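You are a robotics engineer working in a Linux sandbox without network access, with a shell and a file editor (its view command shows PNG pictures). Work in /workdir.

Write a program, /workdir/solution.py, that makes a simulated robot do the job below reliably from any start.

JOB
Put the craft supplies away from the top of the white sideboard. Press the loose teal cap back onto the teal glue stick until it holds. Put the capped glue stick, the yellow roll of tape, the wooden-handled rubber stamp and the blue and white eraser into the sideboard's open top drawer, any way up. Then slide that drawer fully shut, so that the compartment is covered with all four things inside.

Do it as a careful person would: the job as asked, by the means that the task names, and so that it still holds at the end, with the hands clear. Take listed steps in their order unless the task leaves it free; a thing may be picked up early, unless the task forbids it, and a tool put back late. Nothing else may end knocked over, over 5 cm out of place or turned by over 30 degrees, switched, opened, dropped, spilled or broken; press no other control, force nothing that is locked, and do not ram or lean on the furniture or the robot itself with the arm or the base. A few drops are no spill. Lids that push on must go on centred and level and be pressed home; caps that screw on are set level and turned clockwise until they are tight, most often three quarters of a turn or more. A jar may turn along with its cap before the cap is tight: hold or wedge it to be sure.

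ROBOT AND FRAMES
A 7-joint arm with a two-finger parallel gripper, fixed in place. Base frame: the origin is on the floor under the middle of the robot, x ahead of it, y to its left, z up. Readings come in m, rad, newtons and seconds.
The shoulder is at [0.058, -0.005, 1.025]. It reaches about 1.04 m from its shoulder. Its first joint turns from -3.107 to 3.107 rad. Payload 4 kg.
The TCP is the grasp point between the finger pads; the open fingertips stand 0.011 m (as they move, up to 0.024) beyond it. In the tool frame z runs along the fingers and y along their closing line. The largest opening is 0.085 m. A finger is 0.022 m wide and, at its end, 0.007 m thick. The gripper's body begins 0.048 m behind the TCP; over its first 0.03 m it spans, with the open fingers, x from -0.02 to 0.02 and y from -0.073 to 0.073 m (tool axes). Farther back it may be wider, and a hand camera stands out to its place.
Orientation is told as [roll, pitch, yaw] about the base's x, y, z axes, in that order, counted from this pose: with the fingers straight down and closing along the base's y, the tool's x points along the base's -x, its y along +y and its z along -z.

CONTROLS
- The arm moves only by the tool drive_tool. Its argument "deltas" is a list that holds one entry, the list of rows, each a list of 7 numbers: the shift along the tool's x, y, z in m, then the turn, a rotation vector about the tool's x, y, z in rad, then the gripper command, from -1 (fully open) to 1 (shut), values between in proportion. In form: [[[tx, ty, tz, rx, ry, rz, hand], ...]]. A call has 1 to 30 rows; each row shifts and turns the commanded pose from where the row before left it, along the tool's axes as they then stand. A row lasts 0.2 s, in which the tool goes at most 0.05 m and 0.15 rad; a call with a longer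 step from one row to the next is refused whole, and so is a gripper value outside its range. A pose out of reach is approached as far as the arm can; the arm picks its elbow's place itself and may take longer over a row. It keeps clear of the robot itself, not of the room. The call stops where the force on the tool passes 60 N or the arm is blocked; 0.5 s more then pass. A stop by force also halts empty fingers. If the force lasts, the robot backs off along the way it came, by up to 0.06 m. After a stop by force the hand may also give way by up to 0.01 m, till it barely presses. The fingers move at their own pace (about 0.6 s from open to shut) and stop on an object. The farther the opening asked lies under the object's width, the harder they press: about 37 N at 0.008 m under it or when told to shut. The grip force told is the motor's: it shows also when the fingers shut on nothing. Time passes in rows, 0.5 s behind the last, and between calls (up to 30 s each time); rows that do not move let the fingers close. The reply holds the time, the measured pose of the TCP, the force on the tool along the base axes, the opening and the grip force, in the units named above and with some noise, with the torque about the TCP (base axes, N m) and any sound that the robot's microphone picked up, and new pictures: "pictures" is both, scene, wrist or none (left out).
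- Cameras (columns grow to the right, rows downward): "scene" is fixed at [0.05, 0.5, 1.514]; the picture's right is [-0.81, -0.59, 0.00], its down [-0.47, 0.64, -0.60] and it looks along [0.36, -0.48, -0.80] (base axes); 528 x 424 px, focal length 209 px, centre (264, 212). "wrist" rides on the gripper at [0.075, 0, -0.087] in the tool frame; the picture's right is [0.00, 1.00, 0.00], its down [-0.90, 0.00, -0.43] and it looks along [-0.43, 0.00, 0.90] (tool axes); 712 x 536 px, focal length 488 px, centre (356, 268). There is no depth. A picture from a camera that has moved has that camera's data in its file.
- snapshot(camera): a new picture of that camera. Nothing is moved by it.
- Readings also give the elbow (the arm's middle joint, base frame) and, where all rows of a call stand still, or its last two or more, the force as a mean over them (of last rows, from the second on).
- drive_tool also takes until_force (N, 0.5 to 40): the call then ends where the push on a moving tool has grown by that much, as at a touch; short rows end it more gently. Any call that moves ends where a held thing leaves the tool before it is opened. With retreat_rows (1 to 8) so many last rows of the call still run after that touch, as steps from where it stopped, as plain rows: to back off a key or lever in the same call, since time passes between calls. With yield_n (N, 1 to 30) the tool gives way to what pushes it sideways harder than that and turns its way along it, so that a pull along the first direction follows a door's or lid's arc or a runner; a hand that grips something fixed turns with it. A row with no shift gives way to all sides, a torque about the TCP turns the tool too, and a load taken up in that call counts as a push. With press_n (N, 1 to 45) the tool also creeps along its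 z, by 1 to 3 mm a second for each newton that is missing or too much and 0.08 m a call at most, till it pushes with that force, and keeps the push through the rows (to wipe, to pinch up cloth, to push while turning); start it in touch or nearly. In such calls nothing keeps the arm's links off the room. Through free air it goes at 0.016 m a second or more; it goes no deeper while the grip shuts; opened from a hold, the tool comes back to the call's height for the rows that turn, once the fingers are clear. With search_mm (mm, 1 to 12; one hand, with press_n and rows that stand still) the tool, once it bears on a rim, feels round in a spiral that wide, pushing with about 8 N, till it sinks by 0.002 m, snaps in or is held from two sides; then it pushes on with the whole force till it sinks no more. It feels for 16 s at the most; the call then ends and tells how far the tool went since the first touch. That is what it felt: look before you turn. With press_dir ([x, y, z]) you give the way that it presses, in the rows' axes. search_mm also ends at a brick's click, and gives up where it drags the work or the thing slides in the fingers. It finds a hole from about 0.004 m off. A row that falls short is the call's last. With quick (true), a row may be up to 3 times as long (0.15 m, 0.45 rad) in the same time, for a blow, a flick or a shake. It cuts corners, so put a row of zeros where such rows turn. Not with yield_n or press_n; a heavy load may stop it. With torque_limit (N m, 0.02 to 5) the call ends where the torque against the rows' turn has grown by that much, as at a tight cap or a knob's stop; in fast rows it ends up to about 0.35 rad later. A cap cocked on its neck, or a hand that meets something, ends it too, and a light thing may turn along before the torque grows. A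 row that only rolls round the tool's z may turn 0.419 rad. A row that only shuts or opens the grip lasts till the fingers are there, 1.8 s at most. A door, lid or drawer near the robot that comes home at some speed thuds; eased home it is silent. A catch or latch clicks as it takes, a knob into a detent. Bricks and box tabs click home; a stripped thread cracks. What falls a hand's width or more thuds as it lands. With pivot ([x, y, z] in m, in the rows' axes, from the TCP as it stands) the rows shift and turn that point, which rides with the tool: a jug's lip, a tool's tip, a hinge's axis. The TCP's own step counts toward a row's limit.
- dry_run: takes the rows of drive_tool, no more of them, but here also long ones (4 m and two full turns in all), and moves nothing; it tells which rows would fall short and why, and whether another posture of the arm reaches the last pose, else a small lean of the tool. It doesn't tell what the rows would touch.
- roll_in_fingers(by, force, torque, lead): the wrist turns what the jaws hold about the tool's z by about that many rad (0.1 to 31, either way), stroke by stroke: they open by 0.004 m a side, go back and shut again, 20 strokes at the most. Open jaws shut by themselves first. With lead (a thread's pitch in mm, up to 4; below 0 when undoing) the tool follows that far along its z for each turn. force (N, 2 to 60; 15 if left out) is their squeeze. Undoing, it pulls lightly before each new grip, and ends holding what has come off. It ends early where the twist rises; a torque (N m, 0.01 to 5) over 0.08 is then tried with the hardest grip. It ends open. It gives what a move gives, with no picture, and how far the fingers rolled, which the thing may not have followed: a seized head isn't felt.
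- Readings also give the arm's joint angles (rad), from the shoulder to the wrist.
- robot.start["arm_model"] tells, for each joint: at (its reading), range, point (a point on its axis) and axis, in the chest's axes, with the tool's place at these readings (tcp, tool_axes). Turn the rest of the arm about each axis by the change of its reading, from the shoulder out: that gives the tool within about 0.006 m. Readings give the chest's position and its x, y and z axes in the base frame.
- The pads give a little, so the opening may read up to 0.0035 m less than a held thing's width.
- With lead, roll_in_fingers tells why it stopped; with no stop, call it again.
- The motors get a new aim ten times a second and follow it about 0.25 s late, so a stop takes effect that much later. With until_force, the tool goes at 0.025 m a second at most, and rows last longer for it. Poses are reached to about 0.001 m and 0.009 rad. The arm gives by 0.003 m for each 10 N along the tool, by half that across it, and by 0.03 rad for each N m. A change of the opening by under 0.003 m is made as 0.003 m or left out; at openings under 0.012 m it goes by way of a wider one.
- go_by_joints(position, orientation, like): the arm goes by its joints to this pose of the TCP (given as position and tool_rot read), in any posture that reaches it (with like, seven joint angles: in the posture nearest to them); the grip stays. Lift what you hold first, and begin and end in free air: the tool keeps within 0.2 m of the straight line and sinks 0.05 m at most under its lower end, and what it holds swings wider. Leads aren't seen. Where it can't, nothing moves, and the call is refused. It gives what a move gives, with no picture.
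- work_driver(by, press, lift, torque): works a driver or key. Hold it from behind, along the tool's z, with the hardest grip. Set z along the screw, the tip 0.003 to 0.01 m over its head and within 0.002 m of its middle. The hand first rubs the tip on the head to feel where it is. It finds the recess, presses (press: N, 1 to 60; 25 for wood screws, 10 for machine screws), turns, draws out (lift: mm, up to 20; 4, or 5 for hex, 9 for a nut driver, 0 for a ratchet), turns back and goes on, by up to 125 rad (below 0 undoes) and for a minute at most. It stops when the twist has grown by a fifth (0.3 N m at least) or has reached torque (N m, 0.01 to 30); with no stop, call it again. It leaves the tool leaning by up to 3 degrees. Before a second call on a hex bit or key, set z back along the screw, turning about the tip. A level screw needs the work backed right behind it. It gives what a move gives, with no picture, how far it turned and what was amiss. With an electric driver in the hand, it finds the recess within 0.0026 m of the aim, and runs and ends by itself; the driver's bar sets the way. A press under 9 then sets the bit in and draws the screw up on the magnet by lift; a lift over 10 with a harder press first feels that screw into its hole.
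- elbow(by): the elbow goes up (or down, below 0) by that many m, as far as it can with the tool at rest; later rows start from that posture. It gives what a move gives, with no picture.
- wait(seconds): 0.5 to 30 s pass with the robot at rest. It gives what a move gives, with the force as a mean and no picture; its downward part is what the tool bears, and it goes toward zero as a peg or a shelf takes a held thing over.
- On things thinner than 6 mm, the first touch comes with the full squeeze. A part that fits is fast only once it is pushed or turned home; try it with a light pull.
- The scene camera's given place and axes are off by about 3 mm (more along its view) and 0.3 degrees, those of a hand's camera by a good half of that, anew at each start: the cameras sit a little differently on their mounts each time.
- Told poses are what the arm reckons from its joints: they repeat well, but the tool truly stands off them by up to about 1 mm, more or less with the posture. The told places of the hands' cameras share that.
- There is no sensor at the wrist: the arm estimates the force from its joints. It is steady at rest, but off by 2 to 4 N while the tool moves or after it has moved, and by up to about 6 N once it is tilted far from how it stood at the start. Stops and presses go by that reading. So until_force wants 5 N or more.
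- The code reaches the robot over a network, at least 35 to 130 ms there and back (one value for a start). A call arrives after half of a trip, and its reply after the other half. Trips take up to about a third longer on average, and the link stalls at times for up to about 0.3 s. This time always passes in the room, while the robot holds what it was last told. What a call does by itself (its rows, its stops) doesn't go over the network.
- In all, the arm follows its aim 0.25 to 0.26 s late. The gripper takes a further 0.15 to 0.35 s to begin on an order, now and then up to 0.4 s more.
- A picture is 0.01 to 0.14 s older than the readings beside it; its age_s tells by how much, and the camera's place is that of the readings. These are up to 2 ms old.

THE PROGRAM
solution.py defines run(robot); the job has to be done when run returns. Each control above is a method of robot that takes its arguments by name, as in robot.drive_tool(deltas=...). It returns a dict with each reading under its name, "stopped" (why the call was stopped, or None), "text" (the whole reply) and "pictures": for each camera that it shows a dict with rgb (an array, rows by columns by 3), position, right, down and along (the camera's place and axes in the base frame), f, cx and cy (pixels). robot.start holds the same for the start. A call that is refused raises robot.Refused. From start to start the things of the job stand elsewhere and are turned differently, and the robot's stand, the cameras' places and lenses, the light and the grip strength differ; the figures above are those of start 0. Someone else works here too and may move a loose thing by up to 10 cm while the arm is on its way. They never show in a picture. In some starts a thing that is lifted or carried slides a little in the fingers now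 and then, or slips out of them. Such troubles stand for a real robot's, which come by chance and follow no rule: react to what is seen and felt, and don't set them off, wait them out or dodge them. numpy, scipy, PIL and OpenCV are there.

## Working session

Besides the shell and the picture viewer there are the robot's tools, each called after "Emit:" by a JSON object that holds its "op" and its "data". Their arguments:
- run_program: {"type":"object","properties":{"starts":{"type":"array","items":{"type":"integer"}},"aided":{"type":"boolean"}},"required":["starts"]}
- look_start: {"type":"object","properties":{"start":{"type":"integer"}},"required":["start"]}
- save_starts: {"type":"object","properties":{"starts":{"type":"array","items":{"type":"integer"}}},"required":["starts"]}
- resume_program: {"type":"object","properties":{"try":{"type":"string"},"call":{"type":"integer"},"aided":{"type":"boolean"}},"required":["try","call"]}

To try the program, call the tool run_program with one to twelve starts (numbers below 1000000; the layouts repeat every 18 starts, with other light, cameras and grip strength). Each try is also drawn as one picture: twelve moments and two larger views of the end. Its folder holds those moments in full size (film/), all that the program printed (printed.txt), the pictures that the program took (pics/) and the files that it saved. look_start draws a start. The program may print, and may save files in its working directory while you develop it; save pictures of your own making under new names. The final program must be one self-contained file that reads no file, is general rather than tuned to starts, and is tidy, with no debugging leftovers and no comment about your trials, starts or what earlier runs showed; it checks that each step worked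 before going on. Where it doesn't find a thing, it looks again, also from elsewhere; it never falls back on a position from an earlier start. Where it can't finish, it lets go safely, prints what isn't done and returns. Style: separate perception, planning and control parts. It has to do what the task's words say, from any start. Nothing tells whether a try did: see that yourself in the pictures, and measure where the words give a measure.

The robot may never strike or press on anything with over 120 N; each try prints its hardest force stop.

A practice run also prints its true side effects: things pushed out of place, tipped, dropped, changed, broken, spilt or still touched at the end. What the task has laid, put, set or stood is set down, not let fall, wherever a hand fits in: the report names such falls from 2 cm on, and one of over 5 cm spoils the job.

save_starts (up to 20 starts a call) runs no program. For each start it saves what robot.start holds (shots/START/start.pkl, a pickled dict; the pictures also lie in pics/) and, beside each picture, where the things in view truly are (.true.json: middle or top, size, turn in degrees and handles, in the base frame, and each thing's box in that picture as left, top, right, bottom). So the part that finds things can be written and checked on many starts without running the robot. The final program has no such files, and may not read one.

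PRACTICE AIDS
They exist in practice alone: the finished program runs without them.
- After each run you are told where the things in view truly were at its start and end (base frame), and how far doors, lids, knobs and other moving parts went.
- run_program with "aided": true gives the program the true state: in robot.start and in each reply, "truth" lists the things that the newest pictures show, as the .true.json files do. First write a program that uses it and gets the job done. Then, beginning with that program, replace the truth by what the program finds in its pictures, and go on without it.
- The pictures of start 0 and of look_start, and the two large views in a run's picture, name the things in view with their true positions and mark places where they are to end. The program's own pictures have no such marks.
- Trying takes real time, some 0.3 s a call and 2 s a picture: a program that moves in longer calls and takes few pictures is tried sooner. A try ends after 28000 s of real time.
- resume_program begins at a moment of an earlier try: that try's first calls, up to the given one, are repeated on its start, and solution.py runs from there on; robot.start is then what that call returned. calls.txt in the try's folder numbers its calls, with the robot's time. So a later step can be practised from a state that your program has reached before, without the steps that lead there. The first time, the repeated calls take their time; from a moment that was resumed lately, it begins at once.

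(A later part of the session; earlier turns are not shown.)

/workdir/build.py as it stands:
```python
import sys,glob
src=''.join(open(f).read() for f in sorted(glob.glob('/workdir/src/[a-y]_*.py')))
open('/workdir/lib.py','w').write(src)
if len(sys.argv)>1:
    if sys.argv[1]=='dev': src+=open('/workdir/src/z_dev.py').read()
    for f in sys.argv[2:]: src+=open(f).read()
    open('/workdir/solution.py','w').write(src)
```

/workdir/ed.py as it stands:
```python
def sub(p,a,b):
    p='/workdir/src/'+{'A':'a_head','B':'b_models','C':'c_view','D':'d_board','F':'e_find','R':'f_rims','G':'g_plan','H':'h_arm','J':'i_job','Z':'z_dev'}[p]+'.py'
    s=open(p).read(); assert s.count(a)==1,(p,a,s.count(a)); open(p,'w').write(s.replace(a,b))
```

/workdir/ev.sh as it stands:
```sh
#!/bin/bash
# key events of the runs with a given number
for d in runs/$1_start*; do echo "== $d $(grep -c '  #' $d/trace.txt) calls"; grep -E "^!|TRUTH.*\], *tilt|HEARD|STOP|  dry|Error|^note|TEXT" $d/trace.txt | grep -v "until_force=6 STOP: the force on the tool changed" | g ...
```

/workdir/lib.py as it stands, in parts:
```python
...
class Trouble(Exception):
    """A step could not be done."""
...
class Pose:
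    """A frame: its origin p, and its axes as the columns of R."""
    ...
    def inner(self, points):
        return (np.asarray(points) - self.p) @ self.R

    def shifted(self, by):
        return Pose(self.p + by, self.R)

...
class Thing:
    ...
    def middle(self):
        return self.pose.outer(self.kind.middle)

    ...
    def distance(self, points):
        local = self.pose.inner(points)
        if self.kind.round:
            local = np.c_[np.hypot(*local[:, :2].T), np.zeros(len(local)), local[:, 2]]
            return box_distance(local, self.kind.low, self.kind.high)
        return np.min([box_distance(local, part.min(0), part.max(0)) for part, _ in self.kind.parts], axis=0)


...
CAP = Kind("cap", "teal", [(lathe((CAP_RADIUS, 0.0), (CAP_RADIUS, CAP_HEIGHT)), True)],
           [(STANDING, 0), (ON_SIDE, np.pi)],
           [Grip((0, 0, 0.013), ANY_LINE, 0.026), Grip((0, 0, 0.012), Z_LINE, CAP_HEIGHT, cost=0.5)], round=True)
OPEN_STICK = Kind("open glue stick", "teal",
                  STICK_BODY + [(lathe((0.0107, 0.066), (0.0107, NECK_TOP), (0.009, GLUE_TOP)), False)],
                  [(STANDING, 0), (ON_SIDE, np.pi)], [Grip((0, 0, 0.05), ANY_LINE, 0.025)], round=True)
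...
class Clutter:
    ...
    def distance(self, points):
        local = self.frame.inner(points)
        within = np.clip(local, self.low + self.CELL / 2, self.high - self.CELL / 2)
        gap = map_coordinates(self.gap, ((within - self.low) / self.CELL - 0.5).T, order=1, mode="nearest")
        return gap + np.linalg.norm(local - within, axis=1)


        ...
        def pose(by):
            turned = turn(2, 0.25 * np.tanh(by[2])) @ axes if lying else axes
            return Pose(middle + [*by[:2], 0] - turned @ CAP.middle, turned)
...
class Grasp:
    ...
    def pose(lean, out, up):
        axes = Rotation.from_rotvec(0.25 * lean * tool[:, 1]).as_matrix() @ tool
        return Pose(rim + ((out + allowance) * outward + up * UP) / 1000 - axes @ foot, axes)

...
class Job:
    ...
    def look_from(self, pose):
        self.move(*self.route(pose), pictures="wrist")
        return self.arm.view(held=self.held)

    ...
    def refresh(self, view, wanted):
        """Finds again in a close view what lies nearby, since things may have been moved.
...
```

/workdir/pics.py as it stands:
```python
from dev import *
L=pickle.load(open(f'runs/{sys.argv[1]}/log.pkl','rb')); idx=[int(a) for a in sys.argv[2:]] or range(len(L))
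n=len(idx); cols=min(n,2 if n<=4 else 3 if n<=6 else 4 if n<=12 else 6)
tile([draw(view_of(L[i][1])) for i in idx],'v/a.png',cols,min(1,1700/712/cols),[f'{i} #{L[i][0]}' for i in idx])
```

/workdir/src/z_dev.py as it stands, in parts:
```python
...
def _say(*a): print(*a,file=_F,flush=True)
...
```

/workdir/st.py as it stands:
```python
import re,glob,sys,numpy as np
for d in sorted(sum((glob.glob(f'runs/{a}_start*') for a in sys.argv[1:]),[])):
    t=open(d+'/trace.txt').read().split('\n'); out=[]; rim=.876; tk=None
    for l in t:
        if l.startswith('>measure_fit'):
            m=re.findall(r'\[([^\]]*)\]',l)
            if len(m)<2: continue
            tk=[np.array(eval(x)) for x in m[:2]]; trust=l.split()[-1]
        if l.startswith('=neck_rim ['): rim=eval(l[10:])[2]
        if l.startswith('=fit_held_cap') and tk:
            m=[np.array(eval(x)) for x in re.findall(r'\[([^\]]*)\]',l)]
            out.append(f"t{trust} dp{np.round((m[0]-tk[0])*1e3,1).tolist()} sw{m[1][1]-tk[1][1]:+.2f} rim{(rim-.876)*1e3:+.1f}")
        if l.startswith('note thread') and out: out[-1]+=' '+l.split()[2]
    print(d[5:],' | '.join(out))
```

```bash
cd /workdir && ./ev.sh 032 | grep -v "stops so far: [0-9]*$" | grep -v "HEARD:\(snap\|click\)" | cut -c1-180; python st.py 032; grep -n -B22 "did not close" runs/032_start19/trace.txt | grep -v "^[0-9]*.=can_do\|plan_grasps" | cut -c1-170 | head -30
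```

```text
== runs/032_start19 83 calls
note thread True [ 0.2 -0.3 -0.2]
!pick Trouble the fingers did not close on the tape as they should
  TEXT out of reach,approached as far as the arm can: row 1
== runs/032_start27 70 calls
note thread True [0.5 0.6 0.4]
== runs/032_start28 71 calls
note thread True [-0.3  0.1 -0.1]
  TEXT out of reach,approached as far as the arm can: row 1
== runs/032_start29 70 calls
note thread True [0.2 0.4 0.2]
== runs/032_start30 71 calls
note thread True [ 0.  -0.2 -0.5]
  TEXT out of reach,approached as far as the arm can: row 1
== runs/032_start31 73 calls
note thread True [0.2 0.2 0.2]
== runs/032_start32 70 calls
note thread True [-0.4  0.4  0.1]
== runs/032_start33 72 calls
note thread True [ 0.6 -0.   0.2]
  TEXT out of reach,approached as far as the arm can: row 1
== runs/032_start34 71 calls
note thread True [0.2 0.4 0.5]
== runs/032_start35 71 calls
note thread True [ 0.3 -0.1 -0. ]
  TEXT out of reach,approached as far as the arm can: row 1
032_start19 t0.0028 dp[-1.2, -0.1, -0.8] sw+0.00 rim+0.5 True
032_start27 t0.0028 dp[1.8, 0.8, -2.9] sw+0.00 rim+1.8 True
032_start28 t0.0028 dp[-1.0, -0.5, 1.1] sw+0.00 rim-0.5 True
032_start29 t0.0028 dp[1.1, 1.6, -1.6] sw+0.00 rim+1.5 True
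032_start30 t0.0028 dp[-2.1, 0.3, -0.3] sw+0.00 rim+0.7 True
032_start31 t0.0028 dp[1.4, -0.0, -3.0] sw+0.00 rim+1.5 True
032_start32 t0.0028 dp[1.5, -0.7, 1.3] sw+0.00 rim+0.4 True
032_start33 t0.0028 dp[-0.8, -1.1, -1.2] sw+0.00 rim+0.0 True
032_start34 t0.0028 dp[-0.5, -1.2, 0.2] sw+0.00 rim-0.2 True
032_start35 t0.0028 dp[-1.0, -0.7, -2.0] sw+0.00 rim+1.1 True
97->choose_grasp _ <tape [0.4354, 0.6863, 0.8075] up1.00 L0.81> _
100-=choose_grasp <grasp <[0.4293, 0.6852, 0.8273] [0.17, 0.65, 0.0]> 0.041 0.067>
101-  #33 19 t85.2 p[0.4019, 0.6805, 0.9275] w0.0847 F[-0.64, 0.84, 1.11] q[1.5, 1.1, 0.5, 0.8, 0.2, 1.1, -1.2]   g0.1 PIC9
102-  TRUTH glue stick [0.349, 0.629, 0.842] -> [0.2, 0.549, 0.617] tilt 0
103-  TRUTH glue stick cap [0.305, 0.663, 0.825] -> [0.2, 0.549, 0.654] tilt 0
104->refresh _ _ tape
105-=find <tape [0.436, 0.6868, 0.8075] up1.00 L0.76>
106-=find <stamp [0.4733, 0.6051, 0.839] up1.00 L0.92>
107-=find <eraser [0.5967, 0.6684, 0.806] up1.00 L0.59>
108-=refresh <tape [0.436, 0.6868, 0.8075] up1.00 L0.76>
109->choose_grasp _ <tape [0.436, 0.6868, 0.8075] up1.00 L0.76> _
112-=choose_grasp <grasp <[0.4298, 0.6857, 0.8273] [0.17, 0.65, 0.0]> 0.041 0.067>
113-  #35 5 t88.2 p[0.402, 0.6815, 0.9278] w0.0666 F[-0.85, 1.71, -0.31] q[1.5, 1.1, 0.5, 0.8, 0.2, 1.1, -1.2]   g0.0 
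114-  #36 11 t91.0 p[0.4162, 0.6835, 0.8772] w0.0666 F[-0.6, 2.2, 0.4] q[1.5, 1.1, 0.5, 0.8, 0.2, 1.0, -1.2] until_force=8   g0.0 
115-  #37 1 t91.8 p[0.4157, 0.6837, 0.8772] w0.0666 F[-0.73, 2.27, 0.36] q[1.5, 1.1, 0.5, 0.8, 0.2, 1.0, -1.2]   g0.1 PIC10
116-=match [0.7771 0.9992]
117-  #38 11 t94.6 p[0.4293, 0.6856, 0.8265] w0.0666 F[0.0, 0.8, 0.6] q[1.4, 1.2, 0.5, 0.8, 0.2, 0.9, -1.2] until_force=8   g0.0 
118-  #39 5 t96.9 p[0.4289, 0.6858, 0.8267] w0.0 F[-0.1, 0.86, 0.5] q[1.4, 1.2, 0.5, 0.8, 0.2, 0.9, -1.2]   g26.0 
119:!pick Trouble the fingers did not close on the tape as they should
120:!stow Trouble the fingers did not close on the tape as they should
```

```bash
cd /workdir && sed -n 120,160p runs/032_start19/trace.txt | grep -v "^=can_do\|plan_grasps" | cut -c1-170; python pics.py 032_start19 9 10 11 12
```

```text
!stow Trouble the fingers did not close on the tape as they should
>let_go _
  #40 5 t98.9 p[0.4289, 0.6858, 0.8267] w0.0201 F[-0.12, 0.87, 0.5] q[1.4, 1.2, 0.5, 0.8, 0.2, 0.9, -1.2]   g0.1 
  #41 6 t100.7 p[0.4292, 0.6857, 0.8665] w0.0201 F[-0.9, 1.0, -1.7] q[1.4, 1.1, 0.5, 0.8, 0.2, 1.0, -1.2]   g0.0 
  #42 4 t102.0 p[0.4286, 0.6857, 0.9101] w0.0201 F[-0.61, 2.31, -1.5] q[1.4, 1.1, 0.5, 0.7, 0.2, 1.1, -1.2]   g0.0 
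>stow _ tape
>locate _ tape
>survey _ 0
  #43 13 t106.1 p[0.4812, 0.4261, 1.0948] w0.0853 F[-1.17, 0.48, -1.84] q[0.7, 0.2, -0.1, 1.7, 0.1, 0.4, -0.1]   g0.0 PIC11
  TRUTH washi tape roll [0.436, 0.687, 0.807] -> [0.492, 0.742, 0.807] tilt 0
  #44 9 t108.5 p[0.3541, 0.5633, 1.095] w0.0853 F[-0.91, -0.08, -2.35] q[0.9, 0.3, -0.3, 1.6, 0.1, 0.5, -0.0]   g0.0 PIC12
  #45 9 t111.0 p[0.2556, 0.7155, 1.0948] w0.0853 F[-0.09, -0.68, -2.81] q[0.9, 0.7, -0.6, 1.1, 0.1, 0.7, 0.4]   g0.1 PIC13
=find <tape [0.4912, 0.7422, 0.8075] up1.00 L0.82>
=find <stamp [0.4753, 0.6028, 0.839] up1.00 L0.88>
=find <eraser [0.598, 0.6679, 0.806] up1.00 L0.71>
=locate <tape [0.4912, 0.7422, 0.8075] up1.00 L0.82>
>pick _ tape
>locate _ tape
=locate <tape [0.4912, 0.7422, 0.8075] up1.00 L0.82>
>choose_grasp _ <tape [0.4912, 0.7422, 0.8075] up1.00 L0.82> _
=choose_grasp <grasp <[0.4886, 0.7378, 0.8277] [1.05, 0.55, 0.0]> 0.041 0.067>
  #47 11 t115.0 p[0.4763, 0.7173, 0.9321] w0.0853 F[-0.28, -0.27, -1.41] q[1.0, 1.0, -0.2, 0.7, 0.2, 0.8, -0.1]   g0.1 PIC14
>refresh _ _ tape
=find <tape [0.4923, 0.741, 0.8075] up1.00 L0.75>
=find None
=find <eraser [0.5965, 0.6664, 0.806] up1.00 L0.75>
=refresh <tape [0.4923, 0.741, 0.8075] up1.00 L0.75>
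>choose_grasp _ <tape [0.4923, 0.741, 0.8075] up1.00 L0.75> _
=choose_grasp <grasp <[0.4897, 0.7366, 0.8277] [1.05, 0.55, 0.0]> 0.041 0.067>
  #49 5 t117.6 p[0.4771, 0.7163, 0.9314] w0.0673 F[-0.71, 0.94, -0.41] q[1.0, 1.0, -0.2, 0.7, 0.2, 0.8, -0.1]   g0.0 
  #50 11 t120.4 p[0.4833, 0.7268, 0.879] w0.0673 F[-1.0, -0.1, 1.2] q[1.0, 1.1, -0.1, 0.7, 0.2, 0.8, -0.1] until_force=8   g0.0 
  #51 1 t121.2 p[0.4837, 0.7269, 0.8797] w0.0673 F[-1.0, -0.04, 1.3] q[1.0, 1.1, -0.1, 0.7, 0.2, 0.8, -0.1]   g0.0 PIC15
=match [0.7936 0.9992]
  #52 11 t124.0 p[0.4904, 0.7377, 0.8273] w0.0673 F[-1.7, 1.0, -1.7] q[1.0, 1.2, -0.1, 0.7, 0.2, 0.7, -0.1] until_force=8   g0.0 
  #53 5 t125.9 p[0.4903, 0.7376, 0.8276] w0.0422 F[-1.8, 0.96, -1.71] q[1.0, 1.2, -0.1, 0.7, 0.2, 0.7, -0.1]   g32.0 
>set_down _ [[[0.2376, 0.4104, 0.576] 0.1941] [[0.2199, 0.4281, 0.576] 0.181] ..] [0 -0.15 ..]
=plan_set_downs [<[0.1316, 0.6541, 0.6038] [1.57, 0.55, 0.0]> <[0.1139, 0.6718, 0.6038] [1.57, 0.55, 0.0]> ..]
```

View /workdir/v/a.png

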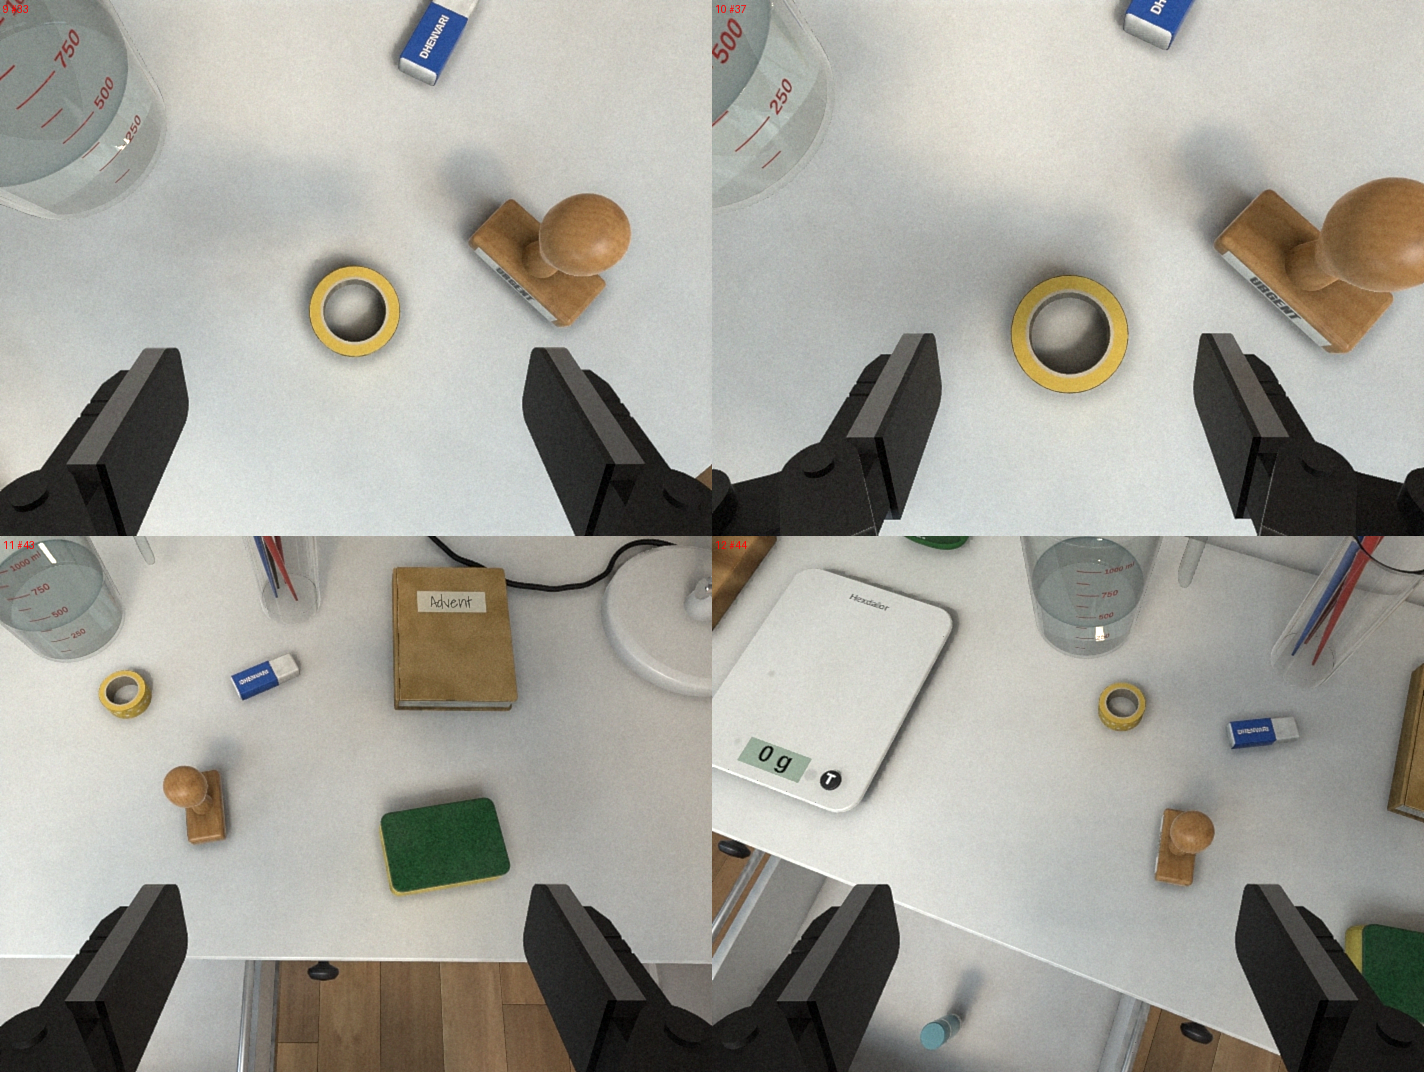

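```bash
cd /workdir && python - <<'E'
from ed import sub
sub('J','''                break
            del self.things[OPEN_STICK]
        else:
            raise Trouble("the stick's neck could not be measured")''','''                break
            self.refresh(self.look_from(Pose(np.array([*arm.aim.p[:2], self.board.TOP + 0.16]), arm.aim.R)), OPEN_STICK)
        else:
            raise Trouble("the stick's neck could not be measured")''')
E
cat x_cap.py; cat > x_mover.py <<'E'

_pick0=Job.pick
def _pick(self,kind,*a):
    r=_pick0(self,kind,*a)
    if kind is CAP and not _STATE.get('moved'):
        _STATE['moved']=1; st=self.things[OPEN_STICK]; rng=np.random.default_rng(int(abs(st.middle[1])*1e4))
        for _ in range(200):
            a=rng.uniform(0,6.28); by=rng.uniform(.05,.1)*np.array([np.cos(a),np.sin(a),0]); p=st.middle+by
            u=self.board.frame.inner(p)
            if .04<u[0]<.27 and all(np.linalg.norm((p-t.middle)[:2])>.06 for t in self.things.values() if t is not st) and np.linalg.norm((p-self.arm.pose.p)[:2])>.06 and self.clutter['top'].distance(np.array([[*p[:2],.81]]))[0]>.04: break
        st.pose=st.pose.shifted(by); _say('note belief shifted',by)
    return r
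Job.pick=_pick
E
python build.py dev x_mover.py x_cap.py
```

```text
_cs=Job.cap_stick
def _cap(self):
    _cs(self); raise SystemExit
Job.cap_stick=_cap
_run2=run
def run(robot):
    try: _run2(robot)
    except SystemExit: pass
```

Emit:
{"op": "run_program", "data": {"starts": [2,7,9,11], "aided": true}}

```text
start 2: the program ran to its end; ended at 214 s after 96 calls; force stops 0; side effects: none; picture: runs/033_start2/film.png
truly, at the start (base frame, m): glue stick middle [0.686, 0.237, 0.842], turned -101.0 degrees; washi tape roll middle [0.897, 0.041, 0.807], turned -6.0 degrees; top sideboard drawer inside top [0.58, 0.27, 0.576], turned -90.0 degrees; rubber stamp middle [0.81, -0.151, 0.839], turned 100.0 degrees; eraser middle [0.722, 0.092, 0.806], turned 46.0 degrees; top sideboard drawer middle [0.518, 0.27, 0.628], slid to 0.28 (shut 0.0, open 0.348); glue stick cap middle [0.73, 0.157, 0.812], turned 0.0 degrees
truly, at the end (base frame, m): glue stick middle [0.731, 0.162, 0.842], turned 92.0 degrees; washi tape roll middle [0.897, 0.041, 0.807], turned -6.0 degrees; top sideboard drawer inside top [0.58, 0.27, 0.576], turned -90.0 degrees; rubber stamp middle [0.81, -0.151, 0.839], turned 100.0 degrees; eraser middle [0.722, 0.092, 0.806], turned 46.0 degrees; top sideboard drawer middle [0.518, 0.27, 0.628], slid to 0.28 (shut 0.0, open 0.348); glue stick cap middle [0.735, 0.244, 0.812], turned -45.0 degrees; measuring jug middle [0.968, 0.237, 0.872], turned -60.0 degrees; tall glass middle [0.986, 0.035, 0.875], turned 0.0 degrees; kitchen scale middle [0.798, 0.447, 0.809], turned -90.0 degrees; sponge middle [0.728, -0.11, 0.816]; water mister middle [1.008, 0.447, 0.912], turned -90.0 degrees; water mister trigger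 middle [1.008, 0.478, 0.98], turned to -0.0 degrees (shut 0.0, open 20.0); Advent journal cover middle [0.938, -0.131, 0.819], turned to -0.0 degrees (shut 0.0, open 175.0); Advent journal middle [0.938, -0.129, 0.81], turned -90.0 degrees
truly, parts that move: top sideboard drawer slides from 0 (shut) to 348 (open) mm: 280 at the start, 280 to 280 on the way, 280 at the end; kitchen scale tare button slides from 0 (shut) to 2 (open) mm: -0 at the start, -0 to -0 on the way, -0 at the end; water mister trigger turns from 0 (shut) to 20 (open) degrees: -0 at the start, -0 to -0 on the way, -0 at the end; book press platen slides from 0 (shut) to 56 (open) mm: 0 at the start, 0 to 0 on the way, 0 at the end; Advent journal cover turns from 0 (shut) to 175 (open) degrees: -0 at the start, -0 to -0 on the way, -0 at the end
Trying again: the stick is not standing on the top.
Trying again: the open glue stick slipped out of the fingers.
Trying again: the cap is out of reach.
Trying again: the arm fell short of a pose.
Trying again: the arm fell short of a pose.
Trying again: the arm fell short of a pose.
Trying again: the arm fell short of a pose.
Giving up: the arm fell short of a pose.
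Not done: the cap is not on the glue stick; the glue stick is not in the drawer; the tape is not in the drawer; the stamp is not in the drawer; the eraser is not in the drawer; the drawer is not shut.

start 7: the program ran to its end; ended at 321 s after 132 calls; force stops 0; side effects: glue stick/cap is still touched; picture: runs/033_start7/film.png
truly, at the start (base frame, m): glue stick middle [0.443, 0.526, 0.842], turned 44.0 degrees; washi tape roll middle [0.53, 0.638, 0.807], turned 44.0 degrees; top sideboard drawer inside top [0.431, 0.389, 0.576], turned -45.0 degrees; rubber stamp middle [0.841, 0.319, 0.839], turned 99.0 degrees; eraser middle [0.563, 0.373, 0.806], turned 60.0 degrees; top sideboard drawer middle [0.388, 0.345, 0.628], slid to 0.28 (shut 0.0, open 0.348)
truly, at the end (base frame, m): glue stick middle [0.495, 0.54, 0.856], turned 34.0 degrees; washi tape roll middle [0.53, 0.638, 0.807], turned 44.0 degrees; rubber stamp middle [0.841, 0.319, 0.839], turned 99.0 degrees; eraser middle [0.563, 0.373, 0.806], turned 60.0 degrees; top sideboard drawer middle [0.388, 0.345, 0.628], slid to 0.28 (shut 0.0, open 0.348); glue stick cap middle [0.495, 0.541, 0.893], turned 53.0 degrees; kitchen scale middle [0.436, 0.776, 0.809], turned -45.0 degrees; measuring jug middle [0.705, 0.748, 0.872], turned -15.0 degrees; tall glass middle [0.861, 0.617, 0.875], turned 45.0 degrees; highlighter middle [0.269, 0.404, 0.584], turned -45.0 degrees
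truly, parts that move: top sideboard drawer slides from 0 (shut) to 348 (open) mm: 280 at the start, 280 to 280 on the way, 280 at the end; kitchen scale tare button slides from 0 (shut) to 2 (open) mm: -0 at the start, -0 to -0 on the way, -0 at the end; Advent journal cover turns from 0 (shut) to 175 (open) degrees: -0 at the start, -0 to -0 on the way, -0 at the end; middle sideboard drawer slides from 0 (shut) to 348 (open) mm: 0 at the start, 0 to 0 on the way, 0 at the end; book press crank turns from 0 (shut) to 2520 (open) degrees: 0.1 at the start, 0.1 to 0.1 on the way, 0.1 at the end
Trying again: the stick is not standing on the top.
Trying again: the open glue stick slipped out of the fingers.

start 9: the program ran to its end; ended at 96 s after 34 calls; force stops 0; side effects: glue stick/cap is still touched; picture: runs/033_start9/film.png
truly, at the start (base frame, m): glue stick middle [0.706, 0.202, 0.842], turned 42.0 degrees; washi tape roll middle [0.764, 0.2, 0.807], turned 17.0 degrees; top sideboard drawer inside top [0.58, 0.17, 0.576], turned -90.0 degrees; rubber stamp middle [0.792, 0.043, 0.839], turned 97.0 degrees; eraser middle [0.878, -0.087, 0.806], turned -151.0 degrees; top sideboard drawer middle [0.518, 0.17, 0.628], slid to 0.28 (shut 0.0, open 0.348); sponge middle [0.728, -0.21, 0.816]; glue stick cap middle [0.684, 0.15, 0.812], turned 0.0 degrees
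truly, at the end (base frame, m): glue stick middle [0.703, 0.203, 0.857], turned 42.0 degrees; washi tape roll middle [0.764, 0.2, 0.807], turned 17.0 degrees; top sideboard drawer inside top [0.58, 0.17, 0.576], turned -90.0 degrees; rubber stamp middle [0.792, 0.043, 0.839], turned 97.0 degrees; eraser middle [0.878, -0.087, 0.806], turned -151.0 degrees; top sideboard drawer middle [0.518, 0.17, 0.628], slid to 0.28 (shut 0.0, open 0.348); glue stick cap middle [0.704, 0.203, 0.894], turned -2.0 degrees; measuring jug middle [0.921, 0.23, 0.872], turned -60.0 degrees; kitchen scale middle [0.752, 0.44, 0.809], turned -90.0 degrees; art brush middle [0.926, 0.043, 0.924], turned 94.0 degrees; art brush middle [0.937, 0.05, 0.926], turned 98.0 degrees; art brush middle [0.954, 0.045, 0.926], turned 50.0 degrees; tall glass middle [0.94, 0.028, 0.875], turned 0.0 degrees; art brush middle [0.96, 0.034, 0.926], turned 18.0 degrees; water mister middle [0.962, 0.44, 0.912], turned -90.0 degrees; thread spool middle [0.434, 0.164, 0.597], turned -102.0 degrees
truly, parts that move: top sideboard drawer slides from 0 (shut) to 348 (open) mm: 280 at the start, 280 to 280 on the way, 280 at the end; kitchen scale tare button slides from 0 (shut) to 2 (open) mm: -0 at the start, -0 to -0 on the way, -0 at the end; book press crank turns from 0 (shut) to 2520 (open) degrees: 0.1 at the start, 0.1 to 0.1 on the way, 0.1 at the end; Advent journal cover turns from 0 (shut) to 175 (open) degrees: -0 at the start, -0 to -0 on the way, -0 at the end

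start 11: the program ran to its end; ended at 215 s after 80 calls; force stops 0; side effects: glue stick/cap is still touched; picture: runs/033_start11/film.png
truly, at the start (base frame, m): glue stick middle [0.822, 0.006, 0.842], turned -35.0 degrees; washi tape roll middle [0.737, -0.074, 0.807], turned 36.0 degrees; top sideboard drawer inside top [0.58, -0.18, 0.576], turned -90.0 degrees; rubber stamp middle [0.67, -0.364, 0.839], turned 8.0 degrees; eraser middle [0.721, -0.211, 0.806], turned -64.0 degrees; top sideboard drawer middle [0.518, -0.18, 0.628], slid to 0.28 (shut 0.0, open 0.348); kitchen scale tare button middle [0.712, 0.101, 0.819], slid to -0.0 (shut 0.0, open 0.002)
truly, at the end (base frame, m): glue stick middle [0.825, 0.007, 0.856], turned -36.0 degrees; washi tape roll middle [0.737, -0.074, 0.807], turned 36.0 degrees; top sideboard drawer inside top [0.58, -0.18, 0.576], turned -90.0 degrees; rubber stamp middle [0.67, -0.364, 0.839], turned 8.0 degrees; eraser middle [0.721, -0.211, 0.806], turned -64.0 degrees; top sideboard drawer middle [0.518, -0.18, 0.628], slid to 0.28 (shut 0.0, open 0.348); glue stick cap middle [0.826, 0.007, 0.893], turned -9.0 degrees; measuring jug middle [0.968, -0.054, 0.872], turned -60.0 degrees; kitchen scale tare button middle [0.712, 0.101, 0.819], slid to -0.0 (shut 0.0, open 0.002); kitchen scale middle [0.798, 0.156, 0.809], turned -90.0 degrees; water mister middle [1.008, 0.155, 0.912], turned -90.0 degrees; art brush middle [0.972, -0.241, 0.924], turned 94.0 degrees; art brush middle [1.0, -0.239, 0.926], turned 50.0 degrees; tall glass middle [0.986, -0.256, 0.875], turned 0.0 degrees; art brush middle [1.006, -0.25, 0.926], turned 18.0 degrees; book press platen middle [0.828,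 0.446, 0.894], slid to 0.0 (shut 0.0, open 0.056)
truly, parts that move: top sideboard drawer slides from 0 (shut) to 348 (open) mm: 280 at the start, 280 to 280 on the way, 280 at the end; kitchen scale tare button slides from 0 (shut) to 2 (open) mm: -0 at the start, -0 to -0 on the way, -0 at the end; Advent journal cover turns from 0 (shut) to 175 (open) degrees: -0 at the start, -0 to -0 on the way, -0 at the end; book press crank turns from 0 (shut) to 2520 (open) degrees: 0.1 at the start, 0.1 to 0.1 on the way, 0.1 at the end; middle sideboard drawer slides from 0 (shut) to 348 (open) mm: 0 at the start, 0 to 0 on the way, 0 at the end; book press platen slides from 0 (shut) to 56 (open) mm: 0 at the start, 0 to 0 on the way, 0 at the end
Trying again: the cap slipped out of the fingers.
```

```bash
cd /workdir && ./ev.sh 033 | grep -v "stops so far: [0-9]*$" | cut -c1-210 | head -70
```

```text
== runs/033_start11 70 calls
note belief shifted [ 0.0187 -0.0683  0.    ]
  #14 17 t47.3 p[0.7789,-0.0833,0.8615] w0.0 STOP: the held thing left the tool; the commanded pose is now the measured   g21.4 PIC7
!measure_fit Trouble the cap slipped out of the fingers
note thread True [ 0.4 -0.3  0. ]
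  #79 7 t213.7 p[0.8204,0.0047,0.8954] w0.0252 until_force=18 STOP: force HEARD:snap g25.8 
== runs/033_start2 78 calls
note belief shifted [0.0679 0.031  0.    ]
!measure_fit Trouble the stick is not standing on the top
  #55 24 t135.2 p[0.6951,0.1658,0.8618] w0.0 STOP: the held thing left the tool; the commanded pose is now the measured   g18.5 
!set_down Trouble the open glue stick slipped out of the fingers
  dry would fall short: row 7 (row 7: joint 4 at its end (1 is at the shoulder); short by 0.005 m and 0.087 rad; another posture of the arm reaches the last pose)
  dry would fall short: row 7 (row 7: joint 4 at its end (1 is at the shoulder); short by 0.004 m and 0.052 rad; another posture of the arm reaches the last pose)
  dry would fall short: row 6,7 (row 6: joint 4 at its end (1 is at the shoulder); short by 0.003 m and 0.052 rad; another posture of the arm reaches the last pose)
  dry would fall short: row 6 (row 6: joint 4 at its end (1 is at the shoulder); short by 0.003 m and 0.052 rad; another posture of the arm reaches the last pose)
  dry would fall short: row 6,7,9 (row 6: joint 4 at its end (1 is at the shoulder); short by 0.005 m and 0.105 rad; another posture of the arm reaches the last pose)
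  dry would fall short: row 7 (row 7: joint 4 at its end (1 is at the shoulder); short by 0.003 m and 0.052 rad; another posture of the arm reaches the last pose)
!choose_grasp Trouble the cap is out of reach
  TEXT out of reach,approached as far as the arm can: row 4 (row 4: joint 4 at its end (1 is at the shoulder); short by 0.003 m and 0.052 rad)
!study Stopped the arm fell short of a pose
  TEXT out of reach,approached as far as the arm can: row 2 (row 2: joint 4 at its end (1 is at the shoulder); short by 0.004 m and 0.07 rad)
!study Stopped the arm fell short of a pose
  TEXT out of reach,approached as far as the arm can: row 2 (row 2: joint 4 at its end (1 is at the shoulder); short by 0.004 m and 0.07 rad)
!study Stopped the arm fell short of a pose
  TEXT out of reach,approached as far as the arm can: row 2 (row 2: joint 4 at its end (1 is at the shoulder); short by 0.004 m and 0.07 rad)
!study Stopped the arm fell short of a pose
  TEXT out of reach,approached as far as the arm can: row 2 (row 2: joint 4 at its end (1 is at the shoulder); short by 0.004 m and 0.07 rad)
!study Stopped the arm fell short of a pose
  TEXT out of reach,approached as far as the arm can: row 2 (row 2: joint 4 at its end (1 is at the shoulder); short by 0.007 m and 0.0 rad)
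  TEXT out of reach,approached as far as the arm can: row 1 (row 1: joint 4 at its end (1 is at the shoulder); short by 0.024 m and 0.0 rad)
!let_go Stopped the arm fell short of a pose
== runs/033_start7 115 calls
note belief shifted [-0.015   0.0735  0.    ]
  #14 15 t44.3 p[0.4157,0.5452,0.8396] w0.0253  HEARD:thud g28.6 PIC7
!measure_fit Trouble the stick is not standing on the top
  #59 21 t148.0 p[0.4887,0.5259,0.8552] w0.0 STOP: the held thing left the tool; the commanded pose is now the measured   g21.2 
!set_down Trouble the open glue stick slipped out of the fingers
  TEXT out of reach,approached as far as the arm can: row 1
note thread True [ 0.2  0.3 -0.1]
  #131 7 t320.0 p[0.4923,0.5366,0.896] w0.0253 until_force=18 STOP: force HEARD:snap g28.4 
== runs/033_start9 32 calls
note belief shifted [ 0.0354 -0.0588  0.    ]
note thread True [-0.1 -0.  -0.3]
  #33 7 t95.0 p[0.7002,0.2008,0.8957] w0.0262 until_force=18 STOP: force HEARD:snap g23.0 
```

```bash
cd /workdir && grep -n "belief" runs/033_start2/trace.txt; sed -n '/belief/,$p' runs/033_start2/trace.txt | grep -vE "fit_rims|^=find <(tape|stamp|eraser)|^=find None|^>locate|^=locate|^>choose_grasp|^=plan_grasps|^>refresh|^=can_do True|^=plan_set|^=stand_up" | sed -E 's/, /,/g; s/ F\[[^]]*\]//' | cut -c1-165 | head -130
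```

```text
54:note belief shifted [0.0679 0.031  0.    ]
note belief shifted [0.0679 0.031  0.    ]
>measure_fit _ <[-0.0041,0.0,0.0295] [1.07,0.17,-0.3]> 0.0028
=plan_stick_views [[<[0.7299,0.2208,0.8411] [0.78,0.35,0.0]> <[0.7,0.251,0.8411] [0.78,0.35,0.0]>] [<[0.7112,0.2339,0.8411] [0.38,0.35,0.0]> <[0.6955,0.2733,0.8411] 
  #14 8 t46.2 p[0.7295,0.2205,0.841] w0.026 q[0.2,0.9,-0.0,1.1,-0.2,0.8,0.7]   g23.1 PIC7
  TRUTH glue stick [0.686,0.237,0.842] -> [0.688,0.279,0.813] tilt 90
  #15 6 t48.0 p[0.6996,0.25,0.8409] w0.026 q[0.3,0.9,-0.0,1.2,-0.2,0.7,0.6]   g22.4 PIC8
  TRUTH glue stick [0.688,0.279,0.813] -> [0.677,0.286,0.812] tilt 90
=neck_rim None
  #16 10 t50.8 p[0.6992,0.2504,0.9599] w0.026 q[0.3,0.8,0.0,1.1,-0.2,1.0,0.6]   g22.9 PIC9
=find <open glue stick [0.6754,0.2882,0.8125] up0.00 L0.78>
=refresh <open glue stick [0.6754,0.2882,0.8125] up0.00 L0.78>
!measure_fit Trouble the stick is not standing on the top
!cap_stick Trouble the stick is not standing on the top
>cap_stick _
>set_down _ [[[0.6739,-0.0855,0.8] 1.844] [[0.6739,-0.0555,0.8] 1.754] ..]
  #18 10 t53.6 p[0.7281,0.2418,0.859] w0.026 q[0.5,0.9,0.2,1.2,-0.2,0.8,0.0]   g22.2 
>lower _ 0.8291
  #19 9 t56.1 p[0.7289,0.2421,0.8289] w0.026 q[0.5,0.9,0.2,1.2,-0.2,0.7,0.0] until_force=6 STOP: the force on the tool changed by as much as was asked; the commanded
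>let_go _
  #20 5 t58.0 p[0.728,0.2415,0.829] w0.0464 q[0.5,0.9,0.2,1.2,-0.2,0.7,0.0]   g0.0 
  #21 6 t59.8 p[0.7276,0.2419,0.8691] w0.0464 q[0.5,0.9,0.2,1.1,-0.2,0.8,0.0]   g0.1 
  #22 4 t61.1 p[0.7283,0.2425,0.9099] w0.046 q[0.5,0.8,0.2,1.1,-0.2,0.9,0.0]   g0.0 
>stand_up _ cap
>stand_up _ open glue stick
>study _ <open glue stick [0.6754,0.2882,0.8125] up0.00 L0.78>
  #23 10 t64.3 p[0.5862,0.3747,0.9601] w0.0851 q[0.8,0.6,0.3,1.5,-0.1,0.6,-0.1]   g0.0 PIC10
  TRUTH glue stick cap [0.704,0.256,0.943] -> [0.735,0.244,0.812] tilt 0
=find <open glue stick [0.6742,0.2889,0.8125] up0.00 L0.79>
  #24 10 t67.0 p[0.6837,0.1667,0.9597] w0.0851 q[0.2,0.6,0.1,1.5,-0.3,0.6,0.4]   g0.1 PIC11
=find <open glue stick [0.6752,0.289,0.8125] up0.00 L0.80>
  #25 8 t69.4 p[0.7341,0.3174,0.9594] w0.0851 q[0.5,0.8,0.2,1.1,-0.2,0.8,0.1]   g0.0 PIC12
=find <open glue stick [0.6753,0.2888,0.8125] up0.00 L0.81>
  #26 10 t72.2 p[0.5531,0.2323,0.9606] w0.0851 q[0.5,0.4,0.1,1.9,-0.1,0.4,0.1]   g0.1 PIC13
=find <open glue stick [0.6753,0.2891,0.8125] up0.00 L0.81>
=study <open glue stick [0.6753,0.2891,0.8125] up0.00 L0.81>
>pick _ open glue stick _
=choose_grasp <grasp <[0.6766,0.293,0.8286] [1.23,0.25,0.0]> 0.025 0.051>
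  #28 12 t75.8 p[0.6726,0.2826,0.9376] w0.0851 q[0.3,0.9,-0.1,0.9,-0.1,1.2,0.9]   g0.1 PIC14
=find <open glue stick [0.6755,0.2872,0.8125] up0.00 L0.83>
=find <cap [0.7317,0.2433,0.812] up1.00 L0.84>
=refresh <open glue stick [0.6755,0.2872,0.8125] up0.00 L0.81>
=choose_grasp <grasp <[0.6768,0.2911,0.8286] [1.23,0.25,0.0]> 0.025 0.051>
  #30 5 t78.8 p[0.6733,0.2806,0.9376] w0.0513 q[0.3,0.9,-0.1,0.9,-0.1,1.2,0.9]   g0.0 
  #31 11 t81.5 p[0.6739,0.2857,0.8829] w0.0513 q[0.3,0.9,-0.1,1.0,-0.1,1.1,0.9] until_force=8   g0.0 
  #32 1 t82.3 p[0.6739,0.2856,0.8836] w0.0513 q[0.3,0.9,-0.1,1.0,-0.1,1.1,0.9]   g0.0 PIC15
=match [0.887 0.9996]
  #33 11 t85.1 p[0.676,0.2918,0.8291] w0.0513 q[0.3,1.0,-0.1,1.0,-0.1,1.0,0.9] until_force=8   g0.0 
  #34 5 t87.1 p[0.676,0.2918,0.8289] w0.0249 q[0.3,1.0,-0.1,1.0,-0.1,1.0,0.9]   g22.5 
>set_down _ [[[0.6739,-0.0855,0.8] 1.965] [[0.6739,-0.0555,0.8] 1.875] ..] [0] _
  #36 30 t94.5 p[0.6737,0.1846,0.8618] w0.0249 q[0.7,1.1,0.8,0.8,-0.4,1.4,-1.6]   g22.8 
  #37 4 t95.9 p[0.6736,0.1806,0.8599] w0.0249 q[0.6,1.1,0.8,0.8,-0.4,1.5,-1.7]   g23.2 
>lower _ 0.829
  #38 9 t98.3 p[0.6741,0.1808,0.8301] w0.0244 q[0.6,1.1,0.7,0.8,-0.4,1.4,-1.7] until_force=6 STOP: the force on the tool changed by as much as was asked; the command
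>let_go _
  #39 5 t100.2 p[0.6728,0.1806,0.8304] w0.0444 q[0.6,1.1,0.7,0.8,-0.4,1.4,-1.7]   g0.1 
  #40 6 t102.0 p[0.6737,0.1816,0.8707] w0.0444 q[0.6,1.1,0.8,0.8,-0.4,1.5,-1.7]   g0.0 
  #41 3 t103.2 p[0.6742,0.1819,0.9107] w0.0444 q[0.6,1.1,0.8,0.7,-0.4,1.6,-1.7]   g0.1 
>study _ <open glue stick [0.6741,0.1853,0.8137] up-0.00 L0.00>
  #42 20 t108.2 p[0.5979,0.2847,0.9605] w0.0851 q[0.7,0.5,0.3,1.6,-0.1,0.5,-0.2]   g0.1 PIC16
  TRUTH glue stick [0.677,0.286,0.812] -> [0.673,0.187,0.812] tilt 90
=find <open glue stick [0.67,0.1872,0.8125] up0.00 L0.81>
  #43 10 t110.9 p[0.6652,0.0646,0.9616] w0.0851 q[0.1,0.5,0.0,1.6,-0.2,0.6,0.4]   g0.1 PIC17
=find <open glue stick [0.6706,0.1865,0.8125] up0.00 L0.81>
  #44 8 t113.3 p[0.7366,0.2065,0.9595] w0.0851 q[0.4,0.7,0.2,1.3,-0.2,0.7,0.1]   g0.1 PIC18
=find <open glue stick [0.6707,0.1865,0.8125] up0.00 L0.81>
  #45 10 t116.2 p[0.5453,0.1482,0.9612] w0.0851 q[0.4,0.3,0.2,2.0,-0.1,0.4,0.1]   g0.0 PIC19
=find <open glue stick [0.6707,0.1865,0.8125] up0.00 L0.82>
=study <open glue stick [0.6707,0.1865,0.8125] up0.00 L0.82>
>pick _ open glue stick _
=choose_grasp <grasp <[0.6707,0.1691,0.8269] [1.57,0.85,0.0]> 0.025 0.051>
  #47 17 t120.8 p[0.6699,0.1365,0.9214] w0.0851 q[-0.5,1.1,-0.9,1.1,-0.1,1.2,1.6]   g0.1 PIC20
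=find <open glue stick [0.671,0.1843,0.8125] up0.00 L0.82>
=find <cap [0.7328,0.2411,0.812] up1.00 L0.82>
=refresh <open glue stick [0.671,0.1843,0.8125] up0.00 L0.82>
=choose_grasp <grasp <[0.671,0.1669,0.8269] [1.57,0.85,0.0]> 0.025 0.051>
  #49 5 t124.0 p[0.6701,0.1345,0.9219] w0.0513 q[-0.5,1.1,-0.9,1.1,-0.1,1.2,1.6]   g0.1 
  #50 11 t126.7 p[0.6702,0.151,0.874] w0.0508 q[-0.5,1.2,-0.9,1.1,-0.1,1.1,1.6] until_force=8   g0.0 
  #51 1 t127.5 p[0.6702,0.1508,0.8743] w0.0508 q[-0.5,1.2,-0.9,1.1,-0.1,1.1,1.6]   g0.1 PIC21
=match [0.873 0.9995]
  #52 11 t130.3 p[0.6695,0.1681,0.8264] w0.0513 q[-0.5,1.2,-0.8,1.2,-0.1,1.0,1.7] until_force=8   g0.0 
  #53 5 t132.2 p[0.6696,0.1679,0.8268] w0.0249 q[-0.5,1.2,-0.8,1.2,-0.1,1.0,1.7]   g23.2 
>set_down _ [[[0.6739,-0.0855,0.8] 1.594] [[0.6739,-0.0555,0.8] 1.504] ..] [-1.408 0] _
  #55 24 t135.2 p[0.6951,0.1658,0.8618] w0.0 q[-0.0,1.1,-0.6,0.8,0.2,1.3,1.5] STOP: the held thing left the tool; the commanded pose is now the measured   g18.5 
!set_down Trouble the open glue stick slipped out of the fingers
!stand_up Trouble the open glue stick slipped out of the fingers
!cap_stick Trouble the open glue stick slipped out of the fingers
>let_go _
  #56 5 t137.2 p[0.6954,0.1656,0.8618] w0.02 q[-0.0,1.1,-0.6,0.8,0.2,1.3,1.5]   g0.2 
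  #57 6 t139.0 p[0.6949,0.1658,0.902] w0.02 q[-0.0,1.0,-0.6,0.7,0.2,1.4,1.5]   g0.0 
  #58 3 t140.1 p[0.6953,0.1653,0.9324] w0.02 q[-0.0,1.0,-0.6,0.7,0.2,1.5,1.5]   g0.1 
>cap_stick _
>stand_up _ cap
>stand_up _ open glue stick
>survey _ 0
  #59 22 t145.9 p[0.638,-0.0318,1.0936] w0.0851 q[-0.2,0.2,-0.2,1.8,0.0,0.4,0.0]   g0.0 PIC22
  TRUTH glue stick [0.673,0.187,0.812] -> [0.689,0.184,0.813] tilt 90
  #60 10 t148.6 p[0.6397,0.1784,1.0945] w0.0851 q[0.3,0.3,-0.1,1.7,0.4,0.5,-0.5]   g0.0 PIC23
  #61 10 t151.1 p[0.6435,0.3914,1.0941] w0.0851 q[0.7,0.5,-0.1,1.3,0.5,0.7,-0.8]   g0.0 PIC24
=find <cap [0.7328,0.2466,0.812] up1.00 L0.80>
=find <open glue stick [0.6871,0.1854,0.8125] up0.00 L0.82>
=find <open glue stick [0.6871,0.1854,0.8125] up0.00 L0.82>
=find <cap [0.7328,0.2466,0.812] up1.00 L0.80>
>study _ <open glue stick [0.6871,0.1854,0.8125] up0.00 L0.82>
  #62 9 t158.5 p[0.6112,0.2833,0.9591] w0.0851 q[0.4,0.5,-0.2,1.6,0.4,0.6,-0.5]   g0.2 PIC25
=find <open glue stick [0.686,0.1845,0.8125] up0.00 L0.81>
  #63 10 t161.2 p[0.6769,0.0634,0.9591] w0.0851 q[-0.2,0.6,-0.4,1.6,0.2,0.6,0.1]   g0.1 PIC26
=find <open glue stick [0.6866,0.1831,0.8125] up0.00 L0.82>
  #64 8 t163.6 p[0.7495,0.2045,0.9593] w0.0851 q[0.1,0.7,-0.3,1.2,0.3,0.7,-0.2]   g0.1 PIC27
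=find <open glue stick [0.6867,0.1836,0.8125] up0.00 L0.82>
  #65 9 t166.2 p[0.5574,0.1474,0.9591] w0.0851 q[0.0,0.3,-0.3,1.9,0.3,0.4,-0.2]   g0.0 PIC28
=find <open glue stick [0.6867,0.1832,0.8125] up0.00 L0.82>
=study <open glue stick [0.6867,0.1832,0.8125] up0.00 L0.82>
>pick _ open glue stick _
=choose_grasp <grasp <[0.6894,0.166,0.8269] [1.73,0.85,0.0]> 0.025 0.051>
  #67 18 t171.9 p[0.6941,0.1321,0.9214] w0.0513 q[-0.4,1.3,-1.2,0.7,0.3,1.5,1.5]   g0.1 PIC29
=find <open glue stick [0.6877,0.1808,0.8125] up0.00 L0.83>
=find <cap [0.7335,0.2407,0.812] up1.00 L0.81>
=refresh <open glue stick [0.6877,0.1808,0.8125] up0.00 L0.82>
=choose_grasp <grasp <[0.6904,0.1635,0.8269] [1.73,0.85,0.0]> 0.025 0.051>
  #69 5 t174.8 p[0.6952,0.1299,0.9217] w0.0513 q[-0.4,1.3,-1.2,0.7,0.3,1.5,1.5]   g0.1 
  #70 11 t177.5 p[0.6924,0.1464,0.874] w0.0513 q[-0.4,1.4,-1.2,0.8,0.3,1.4,1.6] until_force=8   g0.1 
  #71 1 t178.3 p[0.6925,0.1465,0.875] w0.0513 q[-0.4,1.4,-1.2,0.8,0.3,1.4,1.6]   g0.0 PIC30
=match [0.8793 0.9995]
  #72 11 t181.1 p[0.6903,0.1639,0.8273] w0.0513 q[-0.4,1.4,-1.2,0.8,0.3,1.3,1.6] until_force=8   g0.1 
  #73 5 t183.2 p[0.6903,0.1637,0.8274] w0.0249 q[-0.4,1.4,-1.2,0.8,0.3,1.3,1.6]   g23.5 
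>set_down _ [[[0.6739,-0.0855,0.8] 1.583] [[0.6739,-0.0555,0.8] 1.493] ..] [-1.408 0] _
  #75 25 t189.6 p[0.7282,0.1652,0.8933] w0.0249 q[0.3,1.1,-0.6,0.8,1.1,1.5,1.3]   g23.2 
>lower _ 0.8625
  #76 9 t191.8 p[0.7286,0.1651,0.8652] w0.0249 q[0.3,1.1,-0.6,0.8,1.1,1.4,1.3] until_force=6 STOP: the force on the tool changed by as much as was asked; the command
>let_go _
```

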